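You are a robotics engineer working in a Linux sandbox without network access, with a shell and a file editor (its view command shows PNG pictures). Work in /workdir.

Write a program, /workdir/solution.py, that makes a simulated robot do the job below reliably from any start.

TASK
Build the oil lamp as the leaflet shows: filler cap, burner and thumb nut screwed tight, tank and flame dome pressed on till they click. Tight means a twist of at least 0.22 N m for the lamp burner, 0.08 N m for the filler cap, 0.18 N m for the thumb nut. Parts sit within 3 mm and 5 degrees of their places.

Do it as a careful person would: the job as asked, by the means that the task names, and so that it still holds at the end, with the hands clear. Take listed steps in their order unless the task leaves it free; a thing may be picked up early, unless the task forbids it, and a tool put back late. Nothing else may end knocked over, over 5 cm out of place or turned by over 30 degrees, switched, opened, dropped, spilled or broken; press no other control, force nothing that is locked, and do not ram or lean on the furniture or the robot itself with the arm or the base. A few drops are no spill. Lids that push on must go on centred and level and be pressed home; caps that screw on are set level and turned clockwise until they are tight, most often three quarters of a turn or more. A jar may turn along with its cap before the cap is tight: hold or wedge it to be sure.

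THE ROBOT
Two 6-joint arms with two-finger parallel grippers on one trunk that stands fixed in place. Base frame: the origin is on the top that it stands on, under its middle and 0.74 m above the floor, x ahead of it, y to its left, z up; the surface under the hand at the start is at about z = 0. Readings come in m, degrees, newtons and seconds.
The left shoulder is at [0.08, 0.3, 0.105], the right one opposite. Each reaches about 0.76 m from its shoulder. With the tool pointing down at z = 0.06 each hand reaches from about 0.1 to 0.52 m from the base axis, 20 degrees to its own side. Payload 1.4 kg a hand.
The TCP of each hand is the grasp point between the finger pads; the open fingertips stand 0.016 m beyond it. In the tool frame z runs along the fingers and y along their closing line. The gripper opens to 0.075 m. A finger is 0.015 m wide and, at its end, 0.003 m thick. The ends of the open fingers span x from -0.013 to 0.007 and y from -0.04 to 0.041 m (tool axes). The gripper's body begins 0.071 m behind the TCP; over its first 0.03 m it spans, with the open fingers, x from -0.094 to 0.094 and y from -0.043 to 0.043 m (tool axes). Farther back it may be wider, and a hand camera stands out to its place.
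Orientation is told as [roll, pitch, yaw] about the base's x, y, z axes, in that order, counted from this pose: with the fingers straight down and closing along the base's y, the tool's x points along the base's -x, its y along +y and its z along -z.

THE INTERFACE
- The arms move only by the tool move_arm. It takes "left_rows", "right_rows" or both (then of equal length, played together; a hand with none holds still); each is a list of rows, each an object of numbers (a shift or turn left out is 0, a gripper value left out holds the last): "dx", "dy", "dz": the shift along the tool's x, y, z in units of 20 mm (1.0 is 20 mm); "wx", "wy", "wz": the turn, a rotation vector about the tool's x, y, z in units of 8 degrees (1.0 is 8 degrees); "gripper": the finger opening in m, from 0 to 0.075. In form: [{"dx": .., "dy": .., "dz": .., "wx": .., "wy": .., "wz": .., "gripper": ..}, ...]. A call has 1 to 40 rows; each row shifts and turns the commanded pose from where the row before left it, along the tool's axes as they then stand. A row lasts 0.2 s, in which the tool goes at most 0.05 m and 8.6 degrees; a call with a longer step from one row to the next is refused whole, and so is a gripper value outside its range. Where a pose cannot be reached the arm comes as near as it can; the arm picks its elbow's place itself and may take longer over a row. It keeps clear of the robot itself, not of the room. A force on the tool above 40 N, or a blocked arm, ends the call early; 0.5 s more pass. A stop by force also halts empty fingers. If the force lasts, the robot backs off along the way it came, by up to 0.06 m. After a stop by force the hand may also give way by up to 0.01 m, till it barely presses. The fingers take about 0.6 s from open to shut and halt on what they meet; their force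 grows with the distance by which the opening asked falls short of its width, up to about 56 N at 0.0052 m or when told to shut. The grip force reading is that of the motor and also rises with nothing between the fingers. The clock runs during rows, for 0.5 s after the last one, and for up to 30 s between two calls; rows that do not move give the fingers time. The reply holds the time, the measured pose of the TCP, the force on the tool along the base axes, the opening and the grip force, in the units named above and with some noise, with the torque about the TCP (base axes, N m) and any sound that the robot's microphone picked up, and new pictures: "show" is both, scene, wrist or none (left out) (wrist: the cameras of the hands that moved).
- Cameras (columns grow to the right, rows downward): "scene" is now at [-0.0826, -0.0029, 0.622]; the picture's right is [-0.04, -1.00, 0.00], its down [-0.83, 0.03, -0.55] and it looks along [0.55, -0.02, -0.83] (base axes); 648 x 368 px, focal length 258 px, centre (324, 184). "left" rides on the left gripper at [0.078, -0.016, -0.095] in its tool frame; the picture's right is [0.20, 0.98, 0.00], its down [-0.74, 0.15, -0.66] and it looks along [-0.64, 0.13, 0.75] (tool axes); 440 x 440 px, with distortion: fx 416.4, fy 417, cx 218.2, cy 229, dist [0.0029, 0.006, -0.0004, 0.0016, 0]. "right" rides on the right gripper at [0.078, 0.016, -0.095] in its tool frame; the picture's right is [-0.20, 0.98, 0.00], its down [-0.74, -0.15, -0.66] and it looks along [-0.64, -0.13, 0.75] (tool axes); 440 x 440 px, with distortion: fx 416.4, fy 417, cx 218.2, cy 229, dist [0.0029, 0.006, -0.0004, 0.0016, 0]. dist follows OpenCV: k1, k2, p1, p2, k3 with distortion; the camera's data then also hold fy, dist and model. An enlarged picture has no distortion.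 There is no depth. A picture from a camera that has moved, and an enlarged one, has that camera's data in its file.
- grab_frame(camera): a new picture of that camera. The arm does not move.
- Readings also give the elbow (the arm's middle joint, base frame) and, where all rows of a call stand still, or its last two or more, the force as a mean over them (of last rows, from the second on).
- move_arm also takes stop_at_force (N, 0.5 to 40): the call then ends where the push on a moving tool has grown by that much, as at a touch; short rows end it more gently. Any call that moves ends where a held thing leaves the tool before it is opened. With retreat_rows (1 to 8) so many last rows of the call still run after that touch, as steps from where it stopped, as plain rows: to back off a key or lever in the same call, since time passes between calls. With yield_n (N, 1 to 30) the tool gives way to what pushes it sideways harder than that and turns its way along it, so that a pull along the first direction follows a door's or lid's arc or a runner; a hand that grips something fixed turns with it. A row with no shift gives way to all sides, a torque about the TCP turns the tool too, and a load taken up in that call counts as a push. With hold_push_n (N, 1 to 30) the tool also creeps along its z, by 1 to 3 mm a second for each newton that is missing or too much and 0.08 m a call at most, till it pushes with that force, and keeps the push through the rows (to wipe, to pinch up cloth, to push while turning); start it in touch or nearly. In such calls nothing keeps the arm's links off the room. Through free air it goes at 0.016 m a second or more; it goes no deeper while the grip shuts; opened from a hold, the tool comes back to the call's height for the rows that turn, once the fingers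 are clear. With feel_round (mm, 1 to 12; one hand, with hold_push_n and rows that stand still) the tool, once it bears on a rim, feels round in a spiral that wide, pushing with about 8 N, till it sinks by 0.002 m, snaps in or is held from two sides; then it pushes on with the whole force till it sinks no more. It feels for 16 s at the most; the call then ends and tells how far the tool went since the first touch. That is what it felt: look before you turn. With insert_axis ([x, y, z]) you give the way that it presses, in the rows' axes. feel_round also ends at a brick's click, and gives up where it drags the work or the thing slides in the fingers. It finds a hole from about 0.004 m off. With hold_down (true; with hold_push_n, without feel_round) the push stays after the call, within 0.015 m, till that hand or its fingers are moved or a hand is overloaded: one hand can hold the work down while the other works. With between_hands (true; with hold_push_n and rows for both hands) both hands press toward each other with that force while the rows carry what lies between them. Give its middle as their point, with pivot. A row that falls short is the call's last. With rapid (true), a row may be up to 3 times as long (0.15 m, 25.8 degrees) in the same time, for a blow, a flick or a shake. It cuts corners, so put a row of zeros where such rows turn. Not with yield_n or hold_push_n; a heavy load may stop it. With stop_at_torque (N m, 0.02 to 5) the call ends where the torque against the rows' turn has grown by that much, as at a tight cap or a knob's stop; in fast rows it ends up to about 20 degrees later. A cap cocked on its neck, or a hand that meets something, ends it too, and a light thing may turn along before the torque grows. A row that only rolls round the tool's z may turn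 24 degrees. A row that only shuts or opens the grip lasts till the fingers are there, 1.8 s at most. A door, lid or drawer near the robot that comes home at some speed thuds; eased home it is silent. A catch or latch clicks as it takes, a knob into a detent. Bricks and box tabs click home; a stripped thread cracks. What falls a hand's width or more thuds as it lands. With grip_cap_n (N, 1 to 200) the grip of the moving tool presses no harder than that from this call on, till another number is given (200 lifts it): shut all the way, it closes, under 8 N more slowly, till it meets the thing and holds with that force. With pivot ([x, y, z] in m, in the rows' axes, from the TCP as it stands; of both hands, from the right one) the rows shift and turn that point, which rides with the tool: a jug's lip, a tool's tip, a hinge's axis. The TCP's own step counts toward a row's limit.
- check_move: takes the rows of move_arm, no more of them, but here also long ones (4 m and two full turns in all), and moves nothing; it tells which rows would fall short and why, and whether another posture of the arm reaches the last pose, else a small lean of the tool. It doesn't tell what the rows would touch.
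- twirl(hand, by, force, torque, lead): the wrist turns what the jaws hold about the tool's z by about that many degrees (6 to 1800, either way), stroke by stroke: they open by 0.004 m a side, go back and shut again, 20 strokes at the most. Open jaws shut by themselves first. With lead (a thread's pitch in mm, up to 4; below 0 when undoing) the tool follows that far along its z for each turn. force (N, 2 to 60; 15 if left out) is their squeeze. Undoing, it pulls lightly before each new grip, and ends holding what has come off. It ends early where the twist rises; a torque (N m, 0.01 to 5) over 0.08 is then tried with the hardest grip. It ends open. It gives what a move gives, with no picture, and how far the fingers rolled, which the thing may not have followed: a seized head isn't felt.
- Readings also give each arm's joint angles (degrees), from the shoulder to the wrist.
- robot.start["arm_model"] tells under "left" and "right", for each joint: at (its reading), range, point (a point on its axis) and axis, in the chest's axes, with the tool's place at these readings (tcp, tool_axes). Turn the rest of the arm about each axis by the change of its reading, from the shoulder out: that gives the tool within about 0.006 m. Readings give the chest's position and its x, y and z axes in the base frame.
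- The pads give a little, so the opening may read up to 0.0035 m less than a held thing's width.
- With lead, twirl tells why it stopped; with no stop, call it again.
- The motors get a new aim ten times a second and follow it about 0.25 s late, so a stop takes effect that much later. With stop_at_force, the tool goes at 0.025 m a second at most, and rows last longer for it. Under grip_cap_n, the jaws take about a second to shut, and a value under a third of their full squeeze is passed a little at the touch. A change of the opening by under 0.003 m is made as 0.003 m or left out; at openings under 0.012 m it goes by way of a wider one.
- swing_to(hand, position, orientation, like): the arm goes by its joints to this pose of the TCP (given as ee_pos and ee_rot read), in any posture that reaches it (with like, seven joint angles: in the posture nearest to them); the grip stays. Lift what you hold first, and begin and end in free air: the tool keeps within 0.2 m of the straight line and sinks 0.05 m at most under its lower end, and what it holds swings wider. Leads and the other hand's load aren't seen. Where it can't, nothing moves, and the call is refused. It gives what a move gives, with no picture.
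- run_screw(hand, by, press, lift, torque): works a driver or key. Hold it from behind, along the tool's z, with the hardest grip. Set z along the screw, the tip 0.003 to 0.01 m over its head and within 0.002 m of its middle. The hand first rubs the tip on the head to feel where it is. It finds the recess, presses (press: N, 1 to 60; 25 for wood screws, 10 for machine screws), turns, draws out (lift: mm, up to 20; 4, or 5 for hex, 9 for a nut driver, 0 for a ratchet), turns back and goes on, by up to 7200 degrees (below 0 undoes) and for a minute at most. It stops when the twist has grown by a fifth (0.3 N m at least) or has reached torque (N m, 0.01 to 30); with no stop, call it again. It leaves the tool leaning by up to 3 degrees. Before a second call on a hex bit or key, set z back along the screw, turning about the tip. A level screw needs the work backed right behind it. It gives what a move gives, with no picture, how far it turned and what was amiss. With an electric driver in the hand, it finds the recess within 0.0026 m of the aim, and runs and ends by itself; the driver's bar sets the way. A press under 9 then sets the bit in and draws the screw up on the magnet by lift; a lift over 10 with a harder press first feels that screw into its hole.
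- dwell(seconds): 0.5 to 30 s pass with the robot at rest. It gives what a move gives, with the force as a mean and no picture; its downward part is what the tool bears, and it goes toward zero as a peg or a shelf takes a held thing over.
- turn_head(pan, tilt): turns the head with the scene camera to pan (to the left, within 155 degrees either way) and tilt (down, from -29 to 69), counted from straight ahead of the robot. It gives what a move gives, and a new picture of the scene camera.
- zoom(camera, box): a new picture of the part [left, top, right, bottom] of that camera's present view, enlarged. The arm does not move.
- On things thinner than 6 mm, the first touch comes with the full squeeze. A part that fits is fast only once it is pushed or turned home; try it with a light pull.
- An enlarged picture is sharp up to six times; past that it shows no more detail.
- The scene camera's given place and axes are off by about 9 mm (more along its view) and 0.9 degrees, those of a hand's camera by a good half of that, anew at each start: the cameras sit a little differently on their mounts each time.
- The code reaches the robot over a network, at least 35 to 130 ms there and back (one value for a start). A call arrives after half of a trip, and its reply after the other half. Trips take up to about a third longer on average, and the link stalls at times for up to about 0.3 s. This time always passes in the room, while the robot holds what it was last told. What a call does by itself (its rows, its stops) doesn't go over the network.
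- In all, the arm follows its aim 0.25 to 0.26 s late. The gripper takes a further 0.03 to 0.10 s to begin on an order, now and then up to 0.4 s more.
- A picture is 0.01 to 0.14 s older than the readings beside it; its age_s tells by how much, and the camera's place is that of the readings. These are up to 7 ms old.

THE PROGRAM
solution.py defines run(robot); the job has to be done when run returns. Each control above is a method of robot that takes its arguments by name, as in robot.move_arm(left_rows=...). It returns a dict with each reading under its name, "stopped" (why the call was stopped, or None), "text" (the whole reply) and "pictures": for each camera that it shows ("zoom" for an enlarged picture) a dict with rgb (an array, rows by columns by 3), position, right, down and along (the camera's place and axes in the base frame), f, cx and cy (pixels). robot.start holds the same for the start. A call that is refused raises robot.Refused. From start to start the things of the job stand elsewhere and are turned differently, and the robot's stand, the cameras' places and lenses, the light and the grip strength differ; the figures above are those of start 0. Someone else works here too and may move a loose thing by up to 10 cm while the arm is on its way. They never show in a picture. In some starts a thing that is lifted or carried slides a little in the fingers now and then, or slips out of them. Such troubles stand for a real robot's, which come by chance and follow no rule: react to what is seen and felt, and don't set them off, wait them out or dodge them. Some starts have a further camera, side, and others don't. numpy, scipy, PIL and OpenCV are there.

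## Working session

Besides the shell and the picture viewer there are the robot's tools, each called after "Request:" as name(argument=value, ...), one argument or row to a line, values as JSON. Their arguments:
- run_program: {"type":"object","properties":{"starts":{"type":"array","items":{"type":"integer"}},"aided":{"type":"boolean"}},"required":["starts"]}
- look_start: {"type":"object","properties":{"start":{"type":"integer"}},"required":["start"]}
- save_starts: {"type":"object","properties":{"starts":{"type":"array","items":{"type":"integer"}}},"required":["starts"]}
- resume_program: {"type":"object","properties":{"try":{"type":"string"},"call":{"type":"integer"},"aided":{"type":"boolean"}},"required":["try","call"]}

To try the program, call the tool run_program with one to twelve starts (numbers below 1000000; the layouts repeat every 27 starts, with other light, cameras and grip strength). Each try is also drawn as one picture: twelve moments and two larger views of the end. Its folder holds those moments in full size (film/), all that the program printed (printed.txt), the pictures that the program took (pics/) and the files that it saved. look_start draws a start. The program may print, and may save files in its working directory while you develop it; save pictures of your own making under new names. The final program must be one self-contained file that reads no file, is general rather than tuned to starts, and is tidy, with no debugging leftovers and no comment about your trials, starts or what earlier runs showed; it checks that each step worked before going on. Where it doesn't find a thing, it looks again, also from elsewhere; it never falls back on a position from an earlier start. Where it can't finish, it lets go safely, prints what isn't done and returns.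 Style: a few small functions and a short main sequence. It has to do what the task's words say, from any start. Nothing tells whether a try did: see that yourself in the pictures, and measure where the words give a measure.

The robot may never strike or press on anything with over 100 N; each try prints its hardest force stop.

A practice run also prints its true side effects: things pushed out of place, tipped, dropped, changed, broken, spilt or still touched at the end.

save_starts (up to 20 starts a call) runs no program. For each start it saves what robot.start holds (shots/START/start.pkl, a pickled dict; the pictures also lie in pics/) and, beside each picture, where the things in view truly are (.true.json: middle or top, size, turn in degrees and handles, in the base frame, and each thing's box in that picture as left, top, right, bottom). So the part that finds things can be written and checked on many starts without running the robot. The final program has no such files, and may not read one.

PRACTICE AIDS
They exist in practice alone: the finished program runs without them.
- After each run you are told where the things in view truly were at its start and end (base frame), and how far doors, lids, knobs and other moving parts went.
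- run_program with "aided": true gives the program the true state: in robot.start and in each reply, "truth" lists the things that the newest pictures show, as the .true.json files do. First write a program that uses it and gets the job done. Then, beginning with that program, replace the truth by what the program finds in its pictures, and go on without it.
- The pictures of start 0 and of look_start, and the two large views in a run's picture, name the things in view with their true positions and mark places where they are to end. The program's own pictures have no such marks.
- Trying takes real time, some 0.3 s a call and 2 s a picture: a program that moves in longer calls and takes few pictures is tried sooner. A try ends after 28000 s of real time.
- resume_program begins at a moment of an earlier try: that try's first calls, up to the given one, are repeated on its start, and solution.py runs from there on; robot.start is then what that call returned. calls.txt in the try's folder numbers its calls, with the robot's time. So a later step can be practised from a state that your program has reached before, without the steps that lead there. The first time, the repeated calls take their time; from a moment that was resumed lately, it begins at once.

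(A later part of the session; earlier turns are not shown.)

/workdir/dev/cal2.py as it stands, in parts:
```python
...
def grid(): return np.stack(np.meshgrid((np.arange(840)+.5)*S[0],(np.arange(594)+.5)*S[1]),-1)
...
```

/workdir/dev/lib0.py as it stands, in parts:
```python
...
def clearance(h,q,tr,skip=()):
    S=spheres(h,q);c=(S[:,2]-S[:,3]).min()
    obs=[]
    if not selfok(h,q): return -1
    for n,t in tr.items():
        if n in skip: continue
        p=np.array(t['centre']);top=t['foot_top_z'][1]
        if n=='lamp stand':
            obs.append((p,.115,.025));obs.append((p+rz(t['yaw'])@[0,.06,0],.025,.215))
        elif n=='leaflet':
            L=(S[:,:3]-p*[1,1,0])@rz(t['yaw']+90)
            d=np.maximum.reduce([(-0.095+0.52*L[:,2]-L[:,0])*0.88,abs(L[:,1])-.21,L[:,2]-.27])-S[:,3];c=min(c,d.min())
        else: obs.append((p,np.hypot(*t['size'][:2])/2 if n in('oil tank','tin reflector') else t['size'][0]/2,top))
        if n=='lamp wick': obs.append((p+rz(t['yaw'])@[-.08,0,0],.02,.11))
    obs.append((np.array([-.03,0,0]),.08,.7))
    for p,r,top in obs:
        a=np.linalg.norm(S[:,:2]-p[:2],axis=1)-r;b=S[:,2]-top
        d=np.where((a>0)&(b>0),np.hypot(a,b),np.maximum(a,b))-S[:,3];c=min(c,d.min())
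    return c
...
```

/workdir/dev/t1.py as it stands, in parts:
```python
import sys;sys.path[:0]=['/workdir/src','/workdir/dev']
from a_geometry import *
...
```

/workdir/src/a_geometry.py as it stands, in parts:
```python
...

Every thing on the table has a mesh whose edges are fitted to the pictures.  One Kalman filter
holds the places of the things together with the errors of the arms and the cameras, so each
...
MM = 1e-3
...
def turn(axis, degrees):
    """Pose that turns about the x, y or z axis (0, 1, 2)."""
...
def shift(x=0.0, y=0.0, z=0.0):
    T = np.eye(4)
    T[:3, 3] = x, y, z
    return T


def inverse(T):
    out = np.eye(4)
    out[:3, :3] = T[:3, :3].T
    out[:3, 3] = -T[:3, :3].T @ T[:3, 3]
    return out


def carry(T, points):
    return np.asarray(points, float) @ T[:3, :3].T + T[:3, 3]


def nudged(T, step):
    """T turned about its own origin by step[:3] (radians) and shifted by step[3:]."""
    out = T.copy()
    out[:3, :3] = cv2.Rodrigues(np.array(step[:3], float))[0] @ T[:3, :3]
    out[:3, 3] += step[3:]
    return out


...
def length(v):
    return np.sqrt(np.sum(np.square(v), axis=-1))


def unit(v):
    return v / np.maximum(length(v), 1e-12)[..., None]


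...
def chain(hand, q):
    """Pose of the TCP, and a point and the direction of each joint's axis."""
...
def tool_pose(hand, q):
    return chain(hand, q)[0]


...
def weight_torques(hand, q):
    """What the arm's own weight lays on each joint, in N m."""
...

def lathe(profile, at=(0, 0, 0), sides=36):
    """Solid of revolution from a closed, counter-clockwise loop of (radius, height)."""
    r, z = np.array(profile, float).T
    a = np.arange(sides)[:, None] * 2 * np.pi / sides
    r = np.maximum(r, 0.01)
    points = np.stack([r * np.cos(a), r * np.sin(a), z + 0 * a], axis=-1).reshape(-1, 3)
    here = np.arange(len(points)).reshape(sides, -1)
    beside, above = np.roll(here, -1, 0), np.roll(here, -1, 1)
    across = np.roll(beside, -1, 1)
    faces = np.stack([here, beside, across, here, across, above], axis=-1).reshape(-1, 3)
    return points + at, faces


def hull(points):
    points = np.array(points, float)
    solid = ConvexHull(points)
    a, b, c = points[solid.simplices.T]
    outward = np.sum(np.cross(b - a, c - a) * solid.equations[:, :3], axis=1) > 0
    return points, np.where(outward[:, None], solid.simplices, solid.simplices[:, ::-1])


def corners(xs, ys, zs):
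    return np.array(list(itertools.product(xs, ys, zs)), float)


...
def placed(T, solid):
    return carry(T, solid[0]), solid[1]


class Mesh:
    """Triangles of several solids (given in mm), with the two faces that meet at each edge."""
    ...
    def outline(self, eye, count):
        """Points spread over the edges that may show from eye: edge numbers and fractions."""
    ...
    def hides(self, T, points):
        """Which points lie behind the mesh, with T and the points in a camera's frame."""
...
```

View /tmp/a.png

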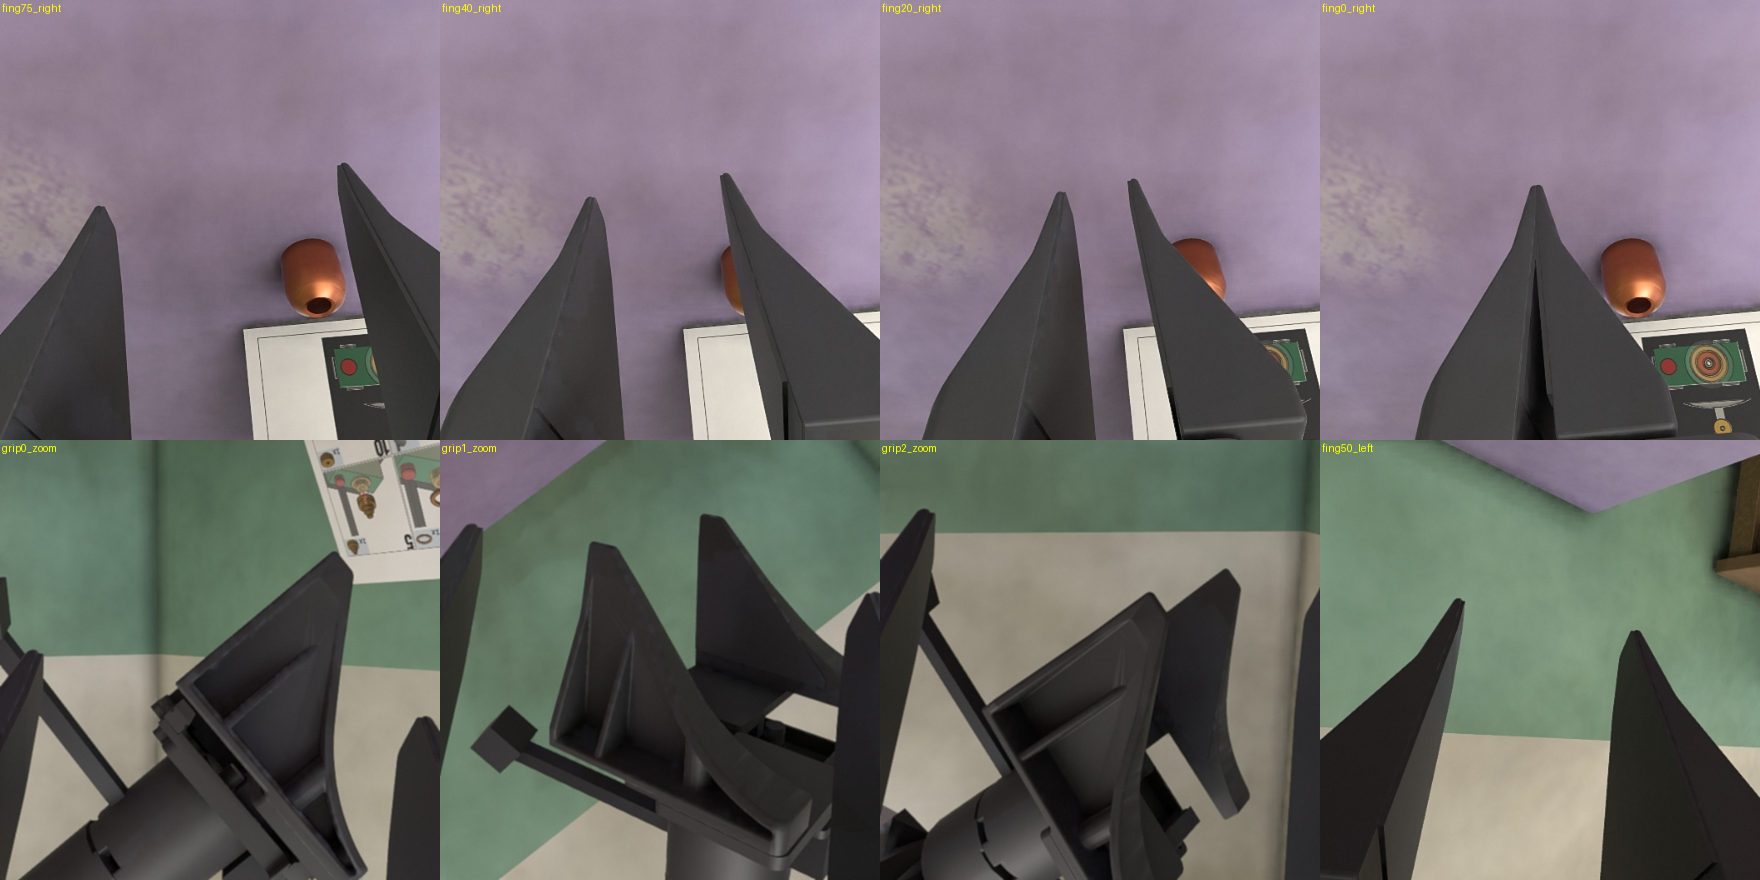

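```bash
cd /workdir/src; python3 - <<'E'
s=open('a_geometry.py').read()
old=s[s.index('def lathe('):s.index('def hull(')]
new='''def skin(grid):
    """Solid from a grid of points that closes on itself both ways."""
    here = np.arange(grid.size // 3).reshape(grid.shape[:2])
    beside, above = np.roll(here, -1, 0), np.roll(here, -1, 1)
    across = np.roll(beside, -1, 1)
    return grid.reshape(-1, 3), np.stack([here, beside, across, here, across, above], axis=-1).reshape(-1, 3)


def lathe(profile, at=(0, 0, 0), sides=36):
    """Solid of revolution from a closed, counter-clockwise loop of (radius, height)."""
    r, z = np.array(profile, float).T
    a = (np.arange(sides)[:, None] + 0.5) * 2 * np.pi / sides
    r = np.maximum(r, 0.01) * (np.sqrt(2) if sides == 4 else 1)
    return skin(np.stack([r * np.cos(a), r * np.sin(a), z + 0 * a], axis=-1) + at)


def loft(sections):
    """Solid through rectangles (z, x from, x to, y from, y to), listed by rising z."""
    rings = np.array([[(x1, y1, z), (x0, y1, z), (x0, y0, z), (x1, y0, z)] for z, x0, x1, y0, y1 in sections], float)
    first, last = (0.999 * ring.mean(0) + 0.001 * ring for ring in rings[[0, -1]])
    return skin(np.array([first, *rings, last]).swapaxes(0, 1))


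'''
open('a_geometry.py','w').write(s.replace(old,new))
E
cat > c_vision.py <<'E'
from b_things import *


# ---------------------------------------------------------------- pictures

class Picture:
    """A picture without distortion from the camera that the Thing `camera` stands for."""

    def __init__(self, camera, data):
        self.camera, self.f, self.centre = camera, float(data["f"]), np.array([data["cx"], data["cy"]], float)
        self.rgb = cv2.GaussianBlur(np.asarray(data["rgb"], np.float32), (0, 0), 0.8)
        self.size = np.array(self.rgb.shape[1::-1])
        grey = self.rgb.mean(2, keepdims=True)
        vivid = 2 * self.rgb - 1.3 * grey
        scale = 0.5 / (cv2.GaussianBlur(grey, (0, 0), 2.5)[..., None] + 40)
        self.slopes = [cv2.Sobel(vivid, -1, *way, ksize=1) * scale for way in ((1, 0), (0, 1))]
        self.faint = 0.012 + 2 * np.median(np.hypot(*map(length, self.slopes)))
        self.maps = {}

    def pixels(self, points):
        return points[..., :2] / np.maximum(points[..., 2:], 1e-3) * self.f + self.centre

    def holds(self, uv, border=2):
        return np.all((uv >= border) & (uv < self.size - border), axis=-1)

    def read(self, image, uv):
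        """The image's values at an array of pixel places."""
        flat = uv.reshape(-1, 2).astype(np.float32)
        rows = np.resize(flat, (len(flat) // 1024 + 1, 1024, 2))
        values = cv2.remap(image, rows, None, cv2.INTER_LINEAR).reshape(-1, *image.shape[2:])
        return values[:len(flat)].reshape(uv.shape[:-1] + image.shape[2:])

    def steps(self, uv, normals, reach):
        """Edges met within reach along each normal: their offsets and strengths (0 to 1)."""
        offsets = np.arange(-reach, reach + 1.0)
        along = normals[:, ::-1] * (1, -1)
        lines = uv[:, None] + offsets[:, None] * normals[:, None]
        gx, gy = (sum(self.read(g, lines + k * along[:, None]) for k in (-2, 0, 2)) / 3 for g in self.slopes)
        nx, ny = normals.T[..., None, None]
        size, askew = length(gx * nx + gy * ny), length(gx * ny - gy * nx)
        before, here, after = size[:, :-2], size[:, 1:-1], size[:, 2:]
        strength = np.maximum(here - 1.5 * askew[:, 1:-1], 0) * ((here > before) & (here >= after))
        fraction = 0.5 * (after - before) / np.maximum(2 * here - before - after, 1e-9)
        return offsets[1:-1] + np.clip(fraction, -0.5, 0.5), strength ** 2 / (strength ** 2 + self.faint ** 2)

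    def grain(self, blur):
        """The direction of the edges near each pixel, as cosine and sine of its double."""
        if blur not in self.maps:
            gx, gy = self.slopes
            xx, yy, xy = (np.sum(a * b, axis=2) for a, b in ((gx, gx), (gy, gy), (gx, gy)))
            pair = np.dstack([xx - yy, 2 * xy]) / (xx + yy + self.faint ** 2)[..., None]
            self.maps[blur] = cv2.GaussianBlur(pair, (0, 0), blur) * np.hypot(1, 0.7 * blur)
        return self.maps[blur]

    def tints(self):
        """Red against green, green against blue and brightness, all relative to the table's."""
        if "tints" not in self.maps:
            r, g, b = np.log(self.rgb + 8).transpose(2, 0, 1)
            tints = np.dstack([r - g, g - b, (r + g + b) / 3])
            table = (tints[..., 0] > 0) & (tints[..., 1] < -0.06) & (self.rgb.mean(2) > 60)
            if table.mean() > 0.1 or self.camera.table is None:
                self.camera.table = np.median(tints[table], axis=0) if table.any() else TABLE_TINT
            self.maps["tints"] = tints - self.camera.table.astype(np.float32)
        return self.maps["tints"]

    def likeness(self, colour):
        """How well each pixel suits a colour (0 to 1)."""
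        if colour not in self.maps:
            low, high = np.array(COLOURS[colour], np.float32).T
            beyond = np.maximum(np.maximum(low - self.tints(), self.tints() - high), 0) / np.float32([0.04, 0.04, 0.15])
            self.maps[colour] = np.exp(-0.5 * np.sum(beyond ** 2, axis=2))
        return self.maps[colour]


# ---------------------------------------------------------------- what is known

JOINT_OFFSETS = np.radians([1.2, 0.7, 0.7, 2.2, 1.0, 2.5])
JOINT_GIVE = np.radians([0, 0.035, 0.05, 0.55, 0.7, 0])
JOINT_SLACK = np.radians([0.06, 0.06, 0.06, 0.1, 0.1, 0.1])


def doubt(tilt=0.0, yaw=0.0, across=0.0, up=0.0):
    """Standard deviations of a pose, from degrees and mm."""
    return np.r_[np.radians([tilt, tilt, yaw]), np.array([across, across, up]) * MM]


def skew(v):
    return np.array([[0, -v[2], v[1]], [v[2], 0, -v[0]], [-v[1], v[0], 0]])


class World:
    """The things, and a Kalman filter over the errors of their poses and of the arms' joints."""

    def __init__(self):
        self.things = {}
        self.x = np.zeros(0)
        self.P = np.zeros((0, 0))

    def add(self, thing, size=6):
        thing.slot = slice(len(self.x), len(self.x) + size)
        self.x, self.P = np.pad(self.x, (0, size)), np.pad(self.P, (0, size))
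        self.things[thing.name] = thing
        return thing

    def add_hand(self, name, q):
        hand = self.add(Thing(name), 18)
        hand.q = q
        self.forget(hand, np.r_[JOINT_OFFSETS, 0.25 * JOINT_GIVE, JOINT_SLACK])
        self.x[hand.slot][6:12] = JOINT_GIVE
        return hand

    def forget(self, thing, sigma):
        self.x[thing.slot], self.P[thing.slot], self.P[:, thing.slot] = 0, 0, 0
        self.loosen(thing, sigma)

    def loosen(self, thing, sigma):
        self.P[thing.slot, thing.slot] += np.diag(np.square(sigma))

    def put(self, thing, T, sigma, parent=None):
        """The thing is at T in its parent's frame, give or take sigma."""
        thing.parent, thing.local = parent, T
        self.forget(thing, sigma)

    def hand_over(self, thing, parent, sigma):
        """The thing stays where it is and moves with another parent from now on."""
        self.put(thing, inverse(self.pose(parent)) @ self.pose(thing), sigma, parent)

    def moved(self, hand, q):
        """New readings of an arm: the farther it went, the more its slack has changed."""
        way = np.abs(q - hand.q)
        keep = np.exp(-np.minimum(way, 1) * 0.15 - way.max() / 40)
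        slack = np.arange(hand.slot.stop - 6, hand.slot.stop)
        self.x[slack] *= keep
        self.P[slack] *= keep[:, None]
        self.P[:, slack] *= keep
        self.P[slack, slack] += (1 - keep ** 2) * JOINT_SLACK ** 2
        hand.q = q

    def joint_errors(self, hand, q):
        offset, give, slack = self.x[hand.slot].reshape(3, 6)
        return np.degrees(offset + give * weight_torques(hand.name, q) + slack)

    def pose(self, thing):
        if thing is None:
            return np.eye(4)
        if thing.q is not None:
            return tool_pose(thing.name, thing.q + self.joint_errors(thing, thing.q))
        return self.pose(thing.parent) @ nudged(thing.local, self.x[thing.slot])

    def seen_from(self, other, thing):
        return inverse(self.pose(other)) @ self.pose(thing)

    def twists(self, thing):
        """How each state turns and shifts the thing, about the base's origin."""
        if thing is None:
            return np.zeros((6, len(self.x)))
        J = self.twists(thing.parent)
        if thing.q is not None:
            _, points, axes = chain(thing.name, thing.q + self.joint_errors(thing, thing.q))
            joints = np.vstack([axes.T, np.cross(points, axes).T])
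            J[:, thing.slot] = np.hstack([joints, joints * weight_torques(thing.name, thing.q), joints])
        else:
            R = self.pose(thing.parent)[:3, :3]
            J[:, thing.slot] = np.block([[R, 0 * R], [skew(self.pose(thing)[:3, 3]) @ R, R]])
        return J

    def relative_twists(self, other, thing):
        """The same relative to another thing, in that one's frame."""
        T = inverse(self.pose(other))
        R = T[:3, :3]
        return np.block([[R, 0 * R], [skew(T[:3, 3]) @ R, R]]) @ (self.twists(thing) - self.twists(other))

    def spread(self, other, thing, point):
        """Covariance of a point of the thing, in the other thing's frame."""
        at = carry(self.seen_from(other, thing), point)
        G = np.hstack([-skew(at), np.eye(3)]) @ self.relative_twists(other, thing)
        return G @ self.P @ G.T

    # ------------------------------------------------------------ fitting

    def in_sight(self, picture, points, but=()):
        """Which points (camera frame) are in the picture with nothing known before them."""
        seen = picture.holds(picture.pixels(points), 4) & (points[:, 2] > 0.02)
        for thing in self.things.values():
            if thing.mesh and thing.local is not None and thing.colour != "glass" and thing not in but:
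                seen[seen] = ~thing.mesh.hides(self.seen_from(picture.camera, thing), points[seen])
            if thing.q is not None and picture.camera.parent is not thing:
                balls = carry(inverse(self.pose(picture.camera)), arm_balls(thing.name, thing.q)[:, :3])
                miss = length(np.cross(unit(points)[:, None], balls)) - ARM_RADII
                seen &= ~np.any((miss < 0) & (balls[:, 2] > 0) & (length(balls) < length(points)[:, None]), axis=1)
        return seen

    def edge_points(self, picture, thing, count=400):
        """Visible points on the thing's edges, in its own frame, with their normals in the picture."""
        T = self.seen_from(picture.camera, thing)
        edges, fractions = thing.mesh.outline(inverse(T)[:3, 3], count)
        a, b = thing.mesh.points[thing.mesh.edges[edges].T]
        points = a + fractions[:, None] * (b - a)
        along = unit(picture.pixels(carry(T, b)) - picture.pixels(carry(T, a)))
        seen = self.in_sight(picture, carry(T, points))
        return points[seen], along[seen, ::-1] * (1, -1)

    def slide(self, picture, thing):
        """Coarse match: moves the estimate across the picture to where its edges suit best."""
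        points, normals = self.edge_points(picture, thing, 200)
        if len(points) < 12:
            return
        at = carry(self.seen_from(picture.camera, thing), points)
        G = self.relative_twists(picture.camera, thing)
        middle = at.mean(0)
        H = picture.f / middle[2] * np.c_[np.eye(2), -middle[:2] / middle[2]] @ np.c_[-skew(middle), np.eye(3)] @ G
        S = H @ self.P @ H.T + np.eye(2)
        reach = np.minimum(3.5 * np.sqrt(np.diag(S)), 200)
        step = max(1.5, reach.max() / 30)
        shifts = corners(*(np.arange(-(r // step), r // step + 1) * step for r in reach), [0])[:, :2]
        gain = self.P @ H.T @ np.linalg.inv(S)
        twists = shifts @ (G @ gain).T
        uv = picture.pixels(at + np.cross(twists[:, None, :3], at) + twists[:, None, 3:])
        score = match(picture, uv, normals, round(step)) - 0.005 * np.sum(shifts @ np.linalg.inv(S) * shifts, axis=1)
        self.x = self.x + gain @ shifts[np.argmax(score)]

    def refine(self, picture, thing, prior, widths):
        """Pulls the thing's edges onto the picture's, with ever less tolerance; gives their support."""
        points, normals = self.edge_points(picture, thing)
        if len(points) < 25:
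            return None
        at = carry(self.seen_from(picture.camera, thing), points)
        start = picture.pixels(at)
        noise = np.hypot(0.7, 0.2 * MM * picture.f / at[:, 2].mean())
        offsets, strengths = picture.steps(start, normals, int(3 * noise * widths[0]) + 2)
        for width in widths:
            at = carry(self.seen_from(picture.camera, thing), points)
            gaps = offsets - np.sum((picture.pixels(at) - start) * normals, axis=1)[:, None]
            near = strengths * np.exp(-0.5 * (gaps / (noise * width)) ** 2)
            gap, support = np.take_along_axis(gaps, near.argmax(1)[:, None], 1)[:, 0], near.max(1)
            pull = picture.f / at[:, 2:] * np.c_[normals, -np.sum(normals * at[:, :2], axis=1) / at[:, 2]]
            A = np.c_[np.cross(at, pull), pull]
            weights = support / (support + 0.2) * min(1, 40 / len(points)) / (noise ** 2 * max(width, 1))
            G = self.relative_twists(picture.camera, thing)
            information = A.T @ (weights[:, None] * A)
            gain = self.P @ G.T @ np.linalg.inv(np.eye(6) + information @ G @ self.P @ G.T)
            self.x = prior + gain @ A.T @ (weights * (gap + A @ G @ (self.x - prior)))
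        return support.mean(), self.P - gain @ information @ G @ self.P

    def fit(self, picture, thing, least=0.45, wide=6.0):
        """Fits the thing to the picture and keeps the result if it is good; gives its quality."""
        prior = self.x
        self.slide(picture, thing)
        for widths in ([wide, wide, 0.7 * wide, 0.5 * wide], [0.5 * wide, 2, 2, 1.5], [1.5, 1, 1, 1]):
            result = self.refine(picture, thing, prior, widths)
            if result is None:
                self.x = prior
                return 0.0
        quality, P = result
        change = self.x - prior
        surprise = change @ np.linalg.pinv(self.P, 1e-10, hermitian=True) @ change
        if quality < least or surprise > 40:
            self.x = prior
            return 0.0
        self.P = (P + P.T) / 2
        return quality


def match(picture, uv, normals, blur):
    """How well edges with these normals suit the picture, for each set of pixel places."""
    nx, ny = normals.T
    return np.mean(np.minimum(np.sum(picture.read(picture.grain(blur), uv) * np.c_[nx * nx - ny * ny, 2 * nx * ny],
                                     axis=-1), 0.8), axis=-1)
E
cat > b_things.py <<'E'
from a_geometry import *
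TABLE_TINT=np.array([.1,-.2,5.])
COLOURS={}
class Thing:
    def __init__(self, name, mesh=None, colour=None):
        self.name,self.mesh,self.colour=name,mesh,colour
        self.parent=self.local=self.q=self.table=self.slot=None
def arm_balls(h,q): return np.zeros((0,4))
ARM_RADII=np.zeros(0)
E
cat > /workdir/dev/dims.py <<'E'
import sys;sys.path[:0]=['/workdir/src','/workdir/dev']
from c_vision import *
import pickle,kin,lib0
from PIL import Image
np.set_printoptions(precision=2,suppress=True,linewidth=180)
LOGS={}
def log(run):
    if run not in LOGS: LOGS[run]=pickle.load(open(f'/workdir/runs/{run}/log.pkl','rb'))
    return LOGS[run]
def draw(w,pic,things,rgb):
    im=cv2.resize(np.asarray(rgb).astype(np.uint8),None,fx=2,fy=2,interpolation=cv2.INTER_CUBIC)
    for t in things:
        P,n=w.edge_points(pic,t,900);uv=pic.pixels(carry(w.seen_from(pic.camera,t),P))
        for u in uv: cv2.circle(im,(int(round(u[0]*2+.5)),int(round(u[1]*2+.5))),1,(0,255,255),-1)
    return im
def sheet(ims,out='/tmp/a.png',cols=2,scale=1):
    ims=[cv2.resize(m,None,fx=scale,fy=scale,interpolation=cv2.INTER_AREA) for m in ims];h=max(m.shape[0] for m in ims);w=max(m.shape[1] for m in ims)
    W=np.zeros((h*((len(ims)+cols-1)//cols),w*min(cols,len(ims)),3),np.uint8)
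    for i,m in enumerate(ims): W[i//cols*h:i//cols*h+m.shape[0],i%cols*w:i%cols*w+m.shape[1]]=m
    Image.fromarray(W).save(out)
def setup(run,tag,name,mesh,T=None,sig=doubt(1.0,1.0,5,5)):
    L=log(run);d=[e for e in L if e['tag']==tag][0];t={t['name']:t for t in L[0]['truth']}[name];h=d['hand']
    C=kin.fk(h,d['q']+lib0.OFF0[h])@kin.CAM[h]@lib0.se3(lib0.MNT0[h]) if 'start0' in run else kin.fk(h,d['q'])@kin.CAM[h]
    w=World();cam=w.add(Thing('cam'));w.put(cam,C,doubt());th=w.add(Thing(name,mesh))
    w.put(th,T if T is not None else shift(*t['centre'][:2],t['foot_top_z'][0])@turn(2,t['yaw']),sig)
    return w,Picture(cam,d['pictures']['zoom']),th,d['pictures']['zoom']['rgb']
def measure(make,p0,views,fixed=(),widths=(8,6,4,3,2,2,1.5,1.5,1,1),psig=1.0,init=True):
    """views: list of (world,pic,thing,rgb); joint fit of poses and parameters"""
    keys=[k for k in p0 if k not in fixed];p=dict(p0)
    if init:
      for w,pic,th,_ in views:
        P=w.P.copy();print('q %.2f'%w.fit(pic,th,least=0,wide=10),end=' ');w.P=P
    for width in widths:
        m=make(**p);dV=[(make(**{**p,k:p[k]+.01}).points-m.points)/.01 for k in keys]
        n=len(keys)+6*len(views);H=np.zeros((n,n));b=np.zeros(n);Q=[]
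        H[:len(keys),:len(keys)]=np.eye(len(keys))/psig**2;b[:len(keys)]=[(p0[k]-p[k])/psig**2 for k in keys]
        for i,(w,pic,th,_) in enumerate(views):
            mm=m if not hasattr(th,'make') else th.make(**p)
            dd=dV if not hasattr(th,'make') else [(th.make(**{**p,k:p[k]+.01}).points-mm.points)/.01 for k in keys]
            th.mesh=mm;T=w.seen_from(pic.camera,th);e,f=mm.outline(inverse(T)[:3,3],1200);ia,ib=mm.edges[e].T;f=f[:,None]
            X=carry(T,mm.points[ia]*(1-f)+mm.points[ib]*f);s=w.in_sight(pic,X)
            al=unit(pic.pixels(carry(T,mm.points[ib]))-pic.pixels(carry(T,mm.points[ia])));N=al[:,::-1]*(1,-1)
            X,N,ia,ib,f=X[s],N[s],ia[s],ib[s],f[s];noise=np.hypot(.7,.1e-3*pic.f/X[:,2].mean())
            off,st=pic.steps(pic.pixels(X),N,int(3*noise*width)+2);near=st*np.exp(-.5*(off/noise/width)**2)
            gap=np.take_along_axis(off,near.argmax(1)[:,None],1)[:,0];sup=near.max(1);Q.append(sup.mean())
            pull=pic.f/X[:,2:]*np.c_[N,-np.sum(N*X[:,:2],1)/X[:,2]]
            A=np.zeros((len(X),n));o=len(keys)+6*i
            A[:,o:o+6]=(np.c_[np.cross(X,pull),pull]@w.relative_twists(pic.camera,th))[:,th.slot]
            for j,D in enumerate(dd): A[:,j]=np.sum(((D[ia]*(1-f)+D[ib]*f)@T[:3,:3].T)*pull,1)
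            W=sup/(sup+.2)/noise**2*.2/max(width,1);H+=A.T@(W[:,None]*A);b+=A.T@(W*gap)
            Pi=np.linalg.inv(w.P[th.slot,th.slot]+1e-12*np.eye(6));H[o:o+6,o:o+6]+=Pi;b[o:o+6]-=Pi@w.x[th.slot]
        d=np.linalg.solve(H,b)
        for j,k in enumerate(keys): p[k]+=d[j]
        for i,(w,pic,th,_) in enumerate(views): w.x[th.slot]+=d[len(keys)+6*i:][:6]
    sd=np.sqrt(np.diag(np.linalg.inv(H)))
    print('\n Q',np.array(Q));print(' '+', '.join('%s=%.2f(%.2f)'%(k,p[k],sd[j]) for j,k in enumerate(keys)))
    for w,pic,th,_ in views:
        th.mesh=getattr(th,'make',make)(**p)
    return p,[draw(w,pic,[th],rgb) for w,pic,th,rgb in views]
E
cat > /workdir/dev/d1.py <<'E'
from dims import *
out=[]
def go(name,make,p,views,fixed):
    print(name);p,ims=measure(make,p,[setup(r,t,name,make(**p)) for r,t in views],fixed);out.extend(ims[:2])
A='005_start0';B='008_start0'
go('filler cap',lambda r,h,z1,r2,c:Mesh(lathe([(0,0),(r,0),(r,z1),(r2,z1),(r2,h-c),(r2-.3*c,h-.3*c),(r2-c,h),(0,h)])),dict(r=12.4,h=15,z1=10.5,r2=12,c=1.2),[(A,'cap22'),(A,'cap45'),(A,'cap80')],['r'])
go('lamp burner',lambda r,z1,r1,z2,r2,z3,r3,z4,c,r4,h,r5:Mesh(lathe([(0,0),(r,0),(r,z1),(r1,z1),(r1,z2),(r2,z2),(r2,z3),(r3,z3),(r3,z4-c),(r3-c,z4),(r4,z4),(r4,h),(r5,h),(r5,20),(0,20)])),dict(r=21.9,z1=12,r1=21.5,z2=18,r2=15.5,z3=23,r3=12.5,z4=34,c=1,r4=7.5,h=44,r5=6.2),[(A,'burner22'),(A,'burner45'),(A,'burner80')],['h'])
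go('flame dome',lambda r,z1,r2,z2,r3,h,r4:Mesh(lathe([(r4,0),(r,0),(r,z1),(r2,z2),(r3,h),(r4,h)])),dict(r=18,z1=27,r2=15.5,z2=33,r3=9,h=39,r4=7),[(A,'dome22'),(A,'dome45'),(A,'dome80')],['r'])
go('thumb nut',lambda r,r1,z1,h,r2:Mesh(lathe([(r2,0),(r1,0),(r1,z1),(r,z1),(r,h),(r2,h)])),dict(r=12.8,r1=10,z1=4,h=14,r2=3.3),[(B,'nut30'),(B,'nut45'),(B,'nut80')],['r'])
go('chimney collar',lambda r,h,r1,z1,r2:Mesh(lathe([(r2,0),(r,0),(r,h),(r1,h),(r1,z1),(r2,z1)])),dict(r=29,h=20,r1=27.5,z1=3,r2=16),[(B,'collar45'),(B,'collar80')],['r'])
go('cork washer',lambda r,h,r1:Mesh(lathe([(r1,0),(r,0),(r,h),(r1,h)])),dict(r=25,h=4,r1=17.8),[(A,'washer45'),(A,'washer80')],['r'])
sheet(out,cols=4,scale=.55)
E
cd /workdir/dev; time python3 d1.py
```

```text
filler cap
q 0.76 q 0.69 q 0.67 
 Q [0.67 0.6  0.73]
 h=14.28(0.06), z1=10.67(0.04), r2=12.10(0.02), c=0.21(0.08)
lamp burner
q 0.57 q 0.67 q 0.62 
 Q [0.79 0.82 0.78]
 r=22.04(0.06), z1=11.96(0.06), r1=22.04(0.06), z2=18.01(0.06), r2=16.01(0.05), z3=24.01(0.06), r3=13.01(0.04), z4=33.99(0.05), c=1.02(0.03), r4=8.00(0.03), r5=6.73(0.05)
flame dome
q 0.72 q 0.67 q 0.66 
 Q [0.73 0.74 0.7 ]
 z1=25.19(0.19), r2=15.22(0.07), z2=33.97(0.12), r3=9.07(0.02), h=39.20(0.08), r4=6.93(0.02)
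thumb nut
q 0.67 q 0.67 q 0.71 
 Q [0.7  0.54 0.54]
 r1=7.50(0.23), z1=4.37(0.16), h=14.03(0.16), r2=3.32(0.02)
chimney collar
q 0.39 q 0.43 
 Q [0.53 0.35]
 h=19.54(0.09), r1=28.35(0.03), z1=3.76(0.09), r2=16.78(0.03)
cork washer
q 0.67 q 0.77 
 Q [0.58 0.69]
 h=3.44(0.04), r1=17.76(0.02)
real	0m4.488s
user	0m6.100s
sys	0m0.250s
```

View /tmp/a.png

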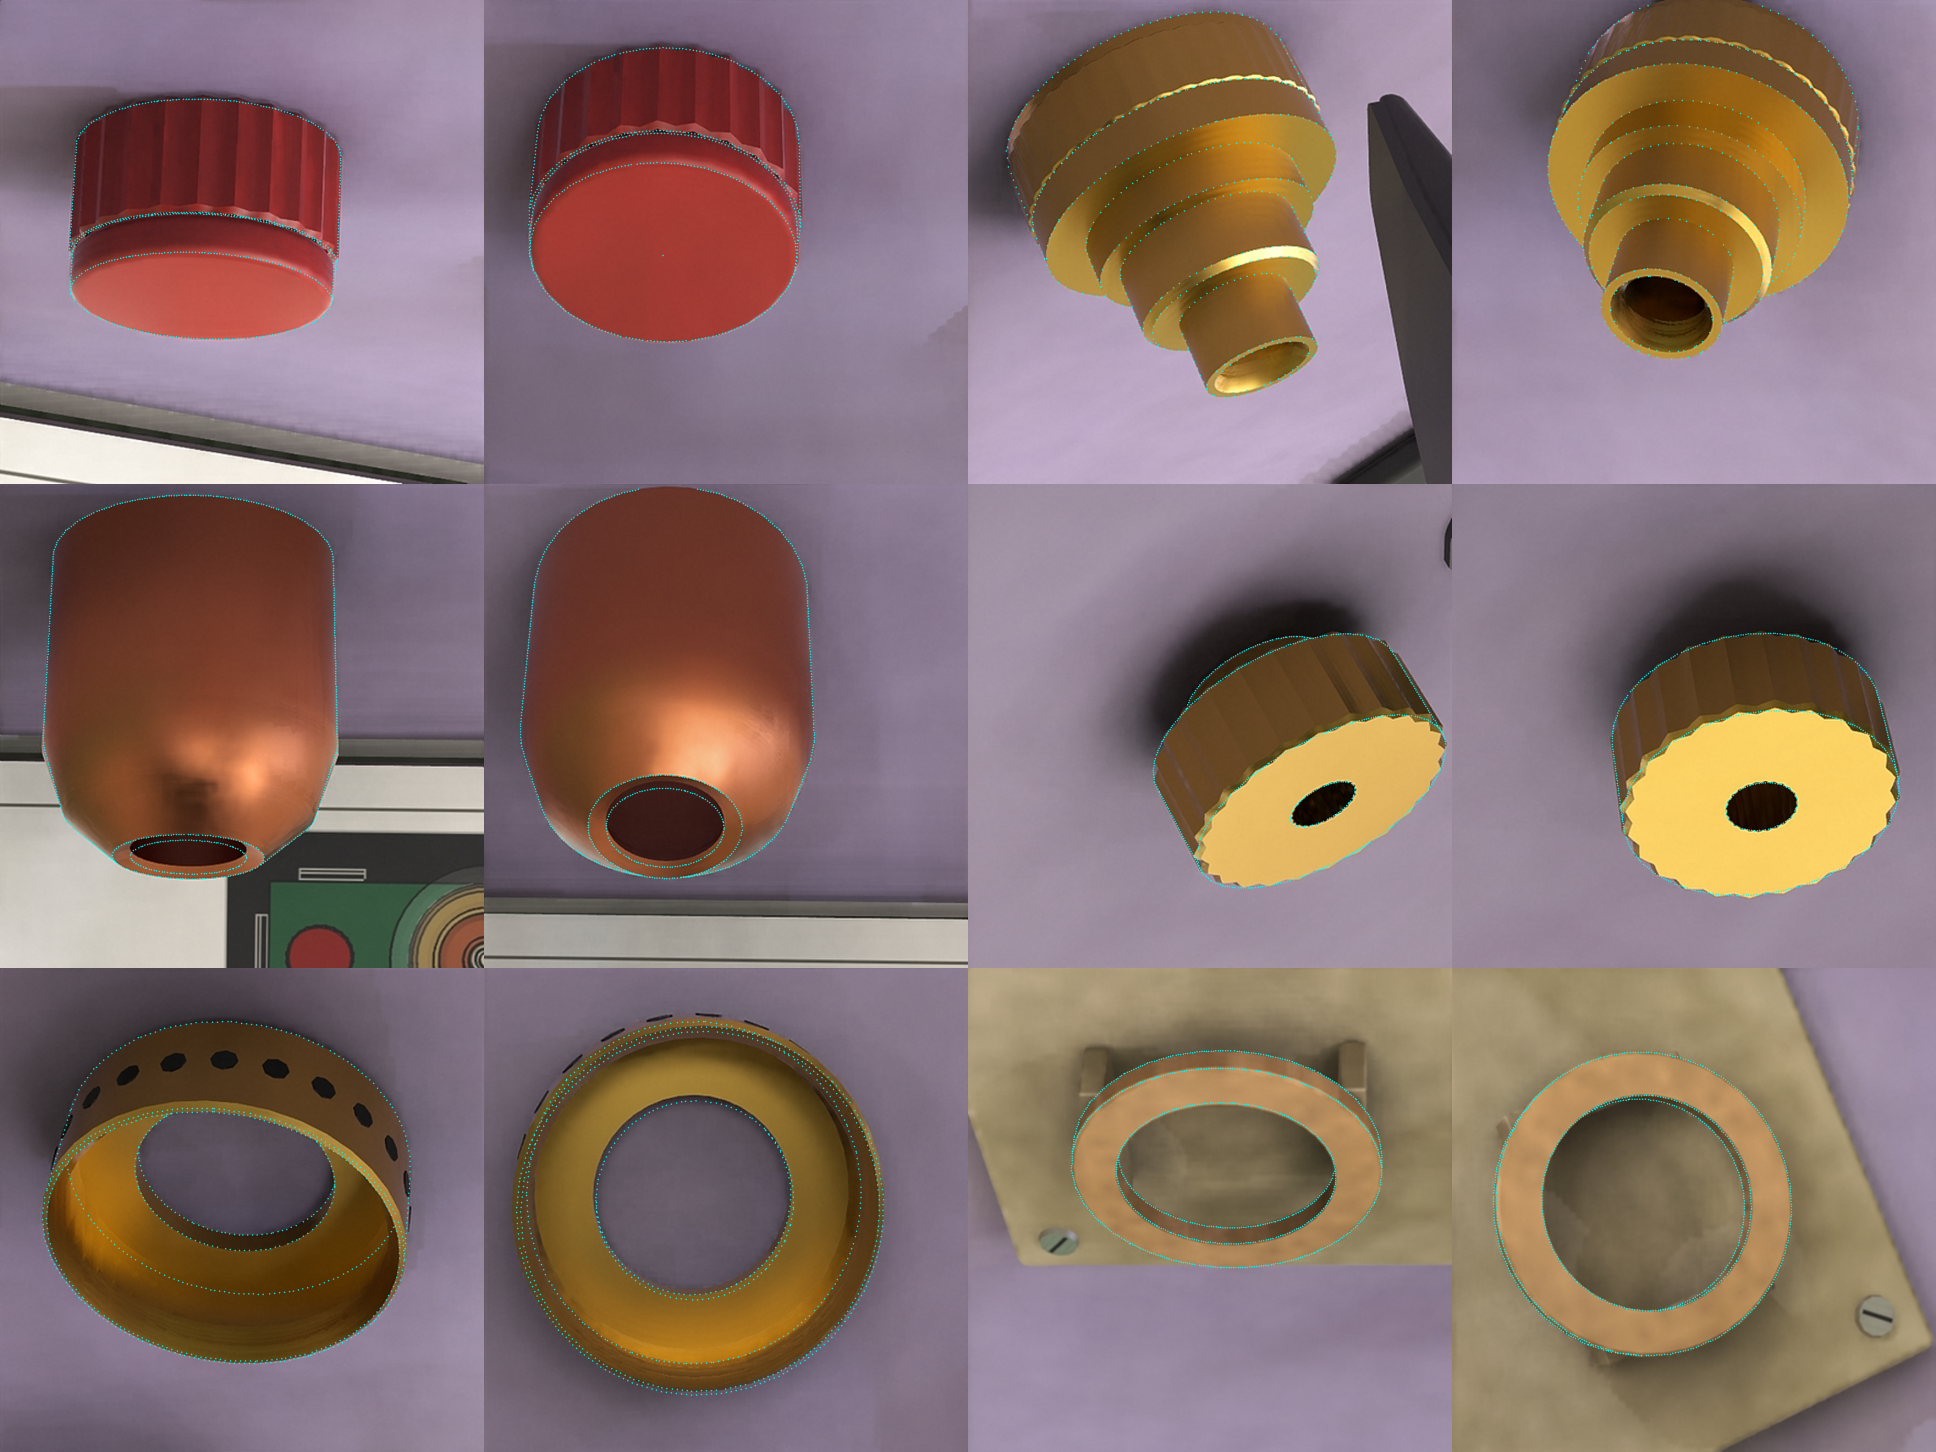

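```bash
cd /workdir/dev; cat > d2.py <<'E'
from dims import *
out=[]
def go(name,make,p,views,fixed,n=2,T=None,sig=doubt(1,1,5,5),**kw):
    print(name);p,ims=measure(make,p,[setup(r,t,name,make(**p),T,sig) for r,t in views],fixed,**kw);out.extend(ims[:n])
A='005_start0';B='008_start0'
def tank(L,W,H,c,x1,r1,h1,r2,x2,r3,h2,r4,c1,c2):
    return Mesh(box((-L,L),(-W,W),(0,H),c),lathe([(r2,40),(r1,40),(r1,h1-c1),(r1-c1,h1),(r2,h1)],(x1,0,0)),lathe([(r4,40),(r3,40),(r3,h2-c2),(r3-c2,h2),(r4,h2)],(x2,0,0)))
def stand(L,W,H,px,py,a,z1,b,z2,c,r,z3,cy,w,t,ch,cx,cw,ex,ew,cz,tt):
    def clip(T,half,out): return placed(T,loft([(4,-half,half,out,out+t),(cz,-half,half,out,out+t),(ch,-half,half,out+t-tt,out+t)]))
    clips=[clip(shift(0,cy)@turn(2,k)@shift(x),cw,w) for k in(0,180) for x in(-cx,cx)]+[clip(shift(0,cy)@turn(2,k),ew,ex) for k in(90,270)]
    return Mesh(box((-L,L),(-W,W),(0,H),1.5),lathe([(0,4),(a,4),(a,z1),(b,z1),(b,z2-c),(b-c*.6,z2),(0,z2)],(px,py,0),4),lathe([(0,190),(r,190),(r,z3-1),(r-1,z3),(0,z3)],(px,py,0),16),*clips)
if sys.argv[1]=='1':
  go('filler cap',lambda r,h,z1,r2,c:Mesh(lathe([(0,0),(r,0),(r,z1),(r2,z1),(r2,h-c),(r2-.134*c,h-.5*c),(r2-.5*c,h-.134*c),(r2-c,h),(0,h)])),dict(r=12.4,h=15,z1=10.5,r2=12,c=1.2),[(A,'cap22'),(A,'cap45'),(A,'cap80')],['r'],n=1)
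  go('flame dome',lambda r,z1,r2,z2,r3,h,r4,z4:Mesh(lathe([(r4,0),(r,0),(r,z1),(r2,z2),(r3,h),(r4,z4)])),dict(r=18,z1=25,r2=15.2,z2=34,r3=9,h=39,r4=7,z4=38),[(A,'dome22'),(A,'dome45'),(A,'dome80')],['r'],n=1)
  go('chimney collar',lambda r,h,r1,z1,r2,r3,z3:Mesh(lathe([(r2,0),(r,0),(r,h),(r3,h),(r1,z3),(r1,z1),(r2,z1)])),dict(r=29,h=20,r1=26.5,z1=3,r2=16.6,r3=28,z3=16),[(B,'collar45'),(B,'collar80')],['r','z3'],n=2)
  go('oil tank',tank,dict(L=65,W=29,H=50,c=3,x1=-16,r1=16.5,h1=66,r2=7.5,x2=46,r3=7.5,h2=60,r4=5.5,c1=1,c2=1),[(A,'tank%d'%i) for i in range(4)],['L'],n=4,psig=2)
  go('lamp stand',stand,dict(L=81,W=79,H=8,px=-16,py=60,a=8,z1=140,b=5,z2=197,c=2,r=3,z3=211,cy=-32,w=29.5,t=3,ch=19,cx=40,cw=10,ex=65.5,ew=15,cz=16,tt=.8),[(B,'stand%d'%i) for i in range(4)]+[(B,'post%d'%i) for i in(2,0,1)],['L'],n=4,psig=2)
sheet(out,cols=4,scale=.55)
E
time python3 d2.py 1
```

```text
filler cap
q 0.80 q 0.76 q 0.77 
 Q [0.75 0.68 0.71]
 h=14.25(0.17), z1=10.89(0.05), r2=12.24(0.02), c=1.35(0.26)
flame dome
q 0.89 q 0.92 q 0.76 
 Q [0.87 0.9  0.73]
 z1=24.99(0.19), r2=15.23(0.07), z2=33.94(0.12), r3=9.06(0.02), h=39.19(0.08), r4=6.96(0.02), z4=38.16(0.08)
chimney collar
q 0.49 q 0.65 
 Q [0.56 0.55]
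 h=19.76(0.09), r1=26.25(0.03), z1=4.15(0.09), r2=16.70(0.03), r3=28.73(0.03)
oil tank
q 0.69 q 0.62 q 0.49 q 0.68 
 Q [0.77 0.75 0.59 0.68]
 W=28.90(0.05), H=49.66(0.14), c=3.57(0.23), x1=-16.11(0.10), r1=16.91(0.04), h1=65.78(0.10), r2=7.72(0.06), x2=46.21(0.11), r3=7.68(0.07), h2=59.94(0.12), r4=5.41(0.11), c1=1.77(0.04), c2=1.08(0.12)
lamp stand
q 0.45 q 0.39 q 0.43 q 0.38 q 0.48 q 0.47 q 0.53 
 Q [0.43 0.61 0.71 0.65 0.87 0.83 0.8 ]
 W=78.88(0.13), H=7.13(0.44), px=-16.01(0.10), py=60.97(0.27), a=7.01(0.04), z1=147.64(0.65), b=4.00(0.05), z2=196.59(0.72), c=1.75(0.18), r=2.94(0.07), z3=208.56(0.73), cy=-31.42(0.16), w=30.39(0.21), t=2.59(0.21), ch=19.69(0.31), cx=42.55(0.12), cw=12.23(0.11), ex=67.08(0.22), ew=16.43(0.24), cz=15.17(0.61), tt=0.04(0.09)
real	0m4.742s
user	0m6.927s
sys	0m0.187s
```

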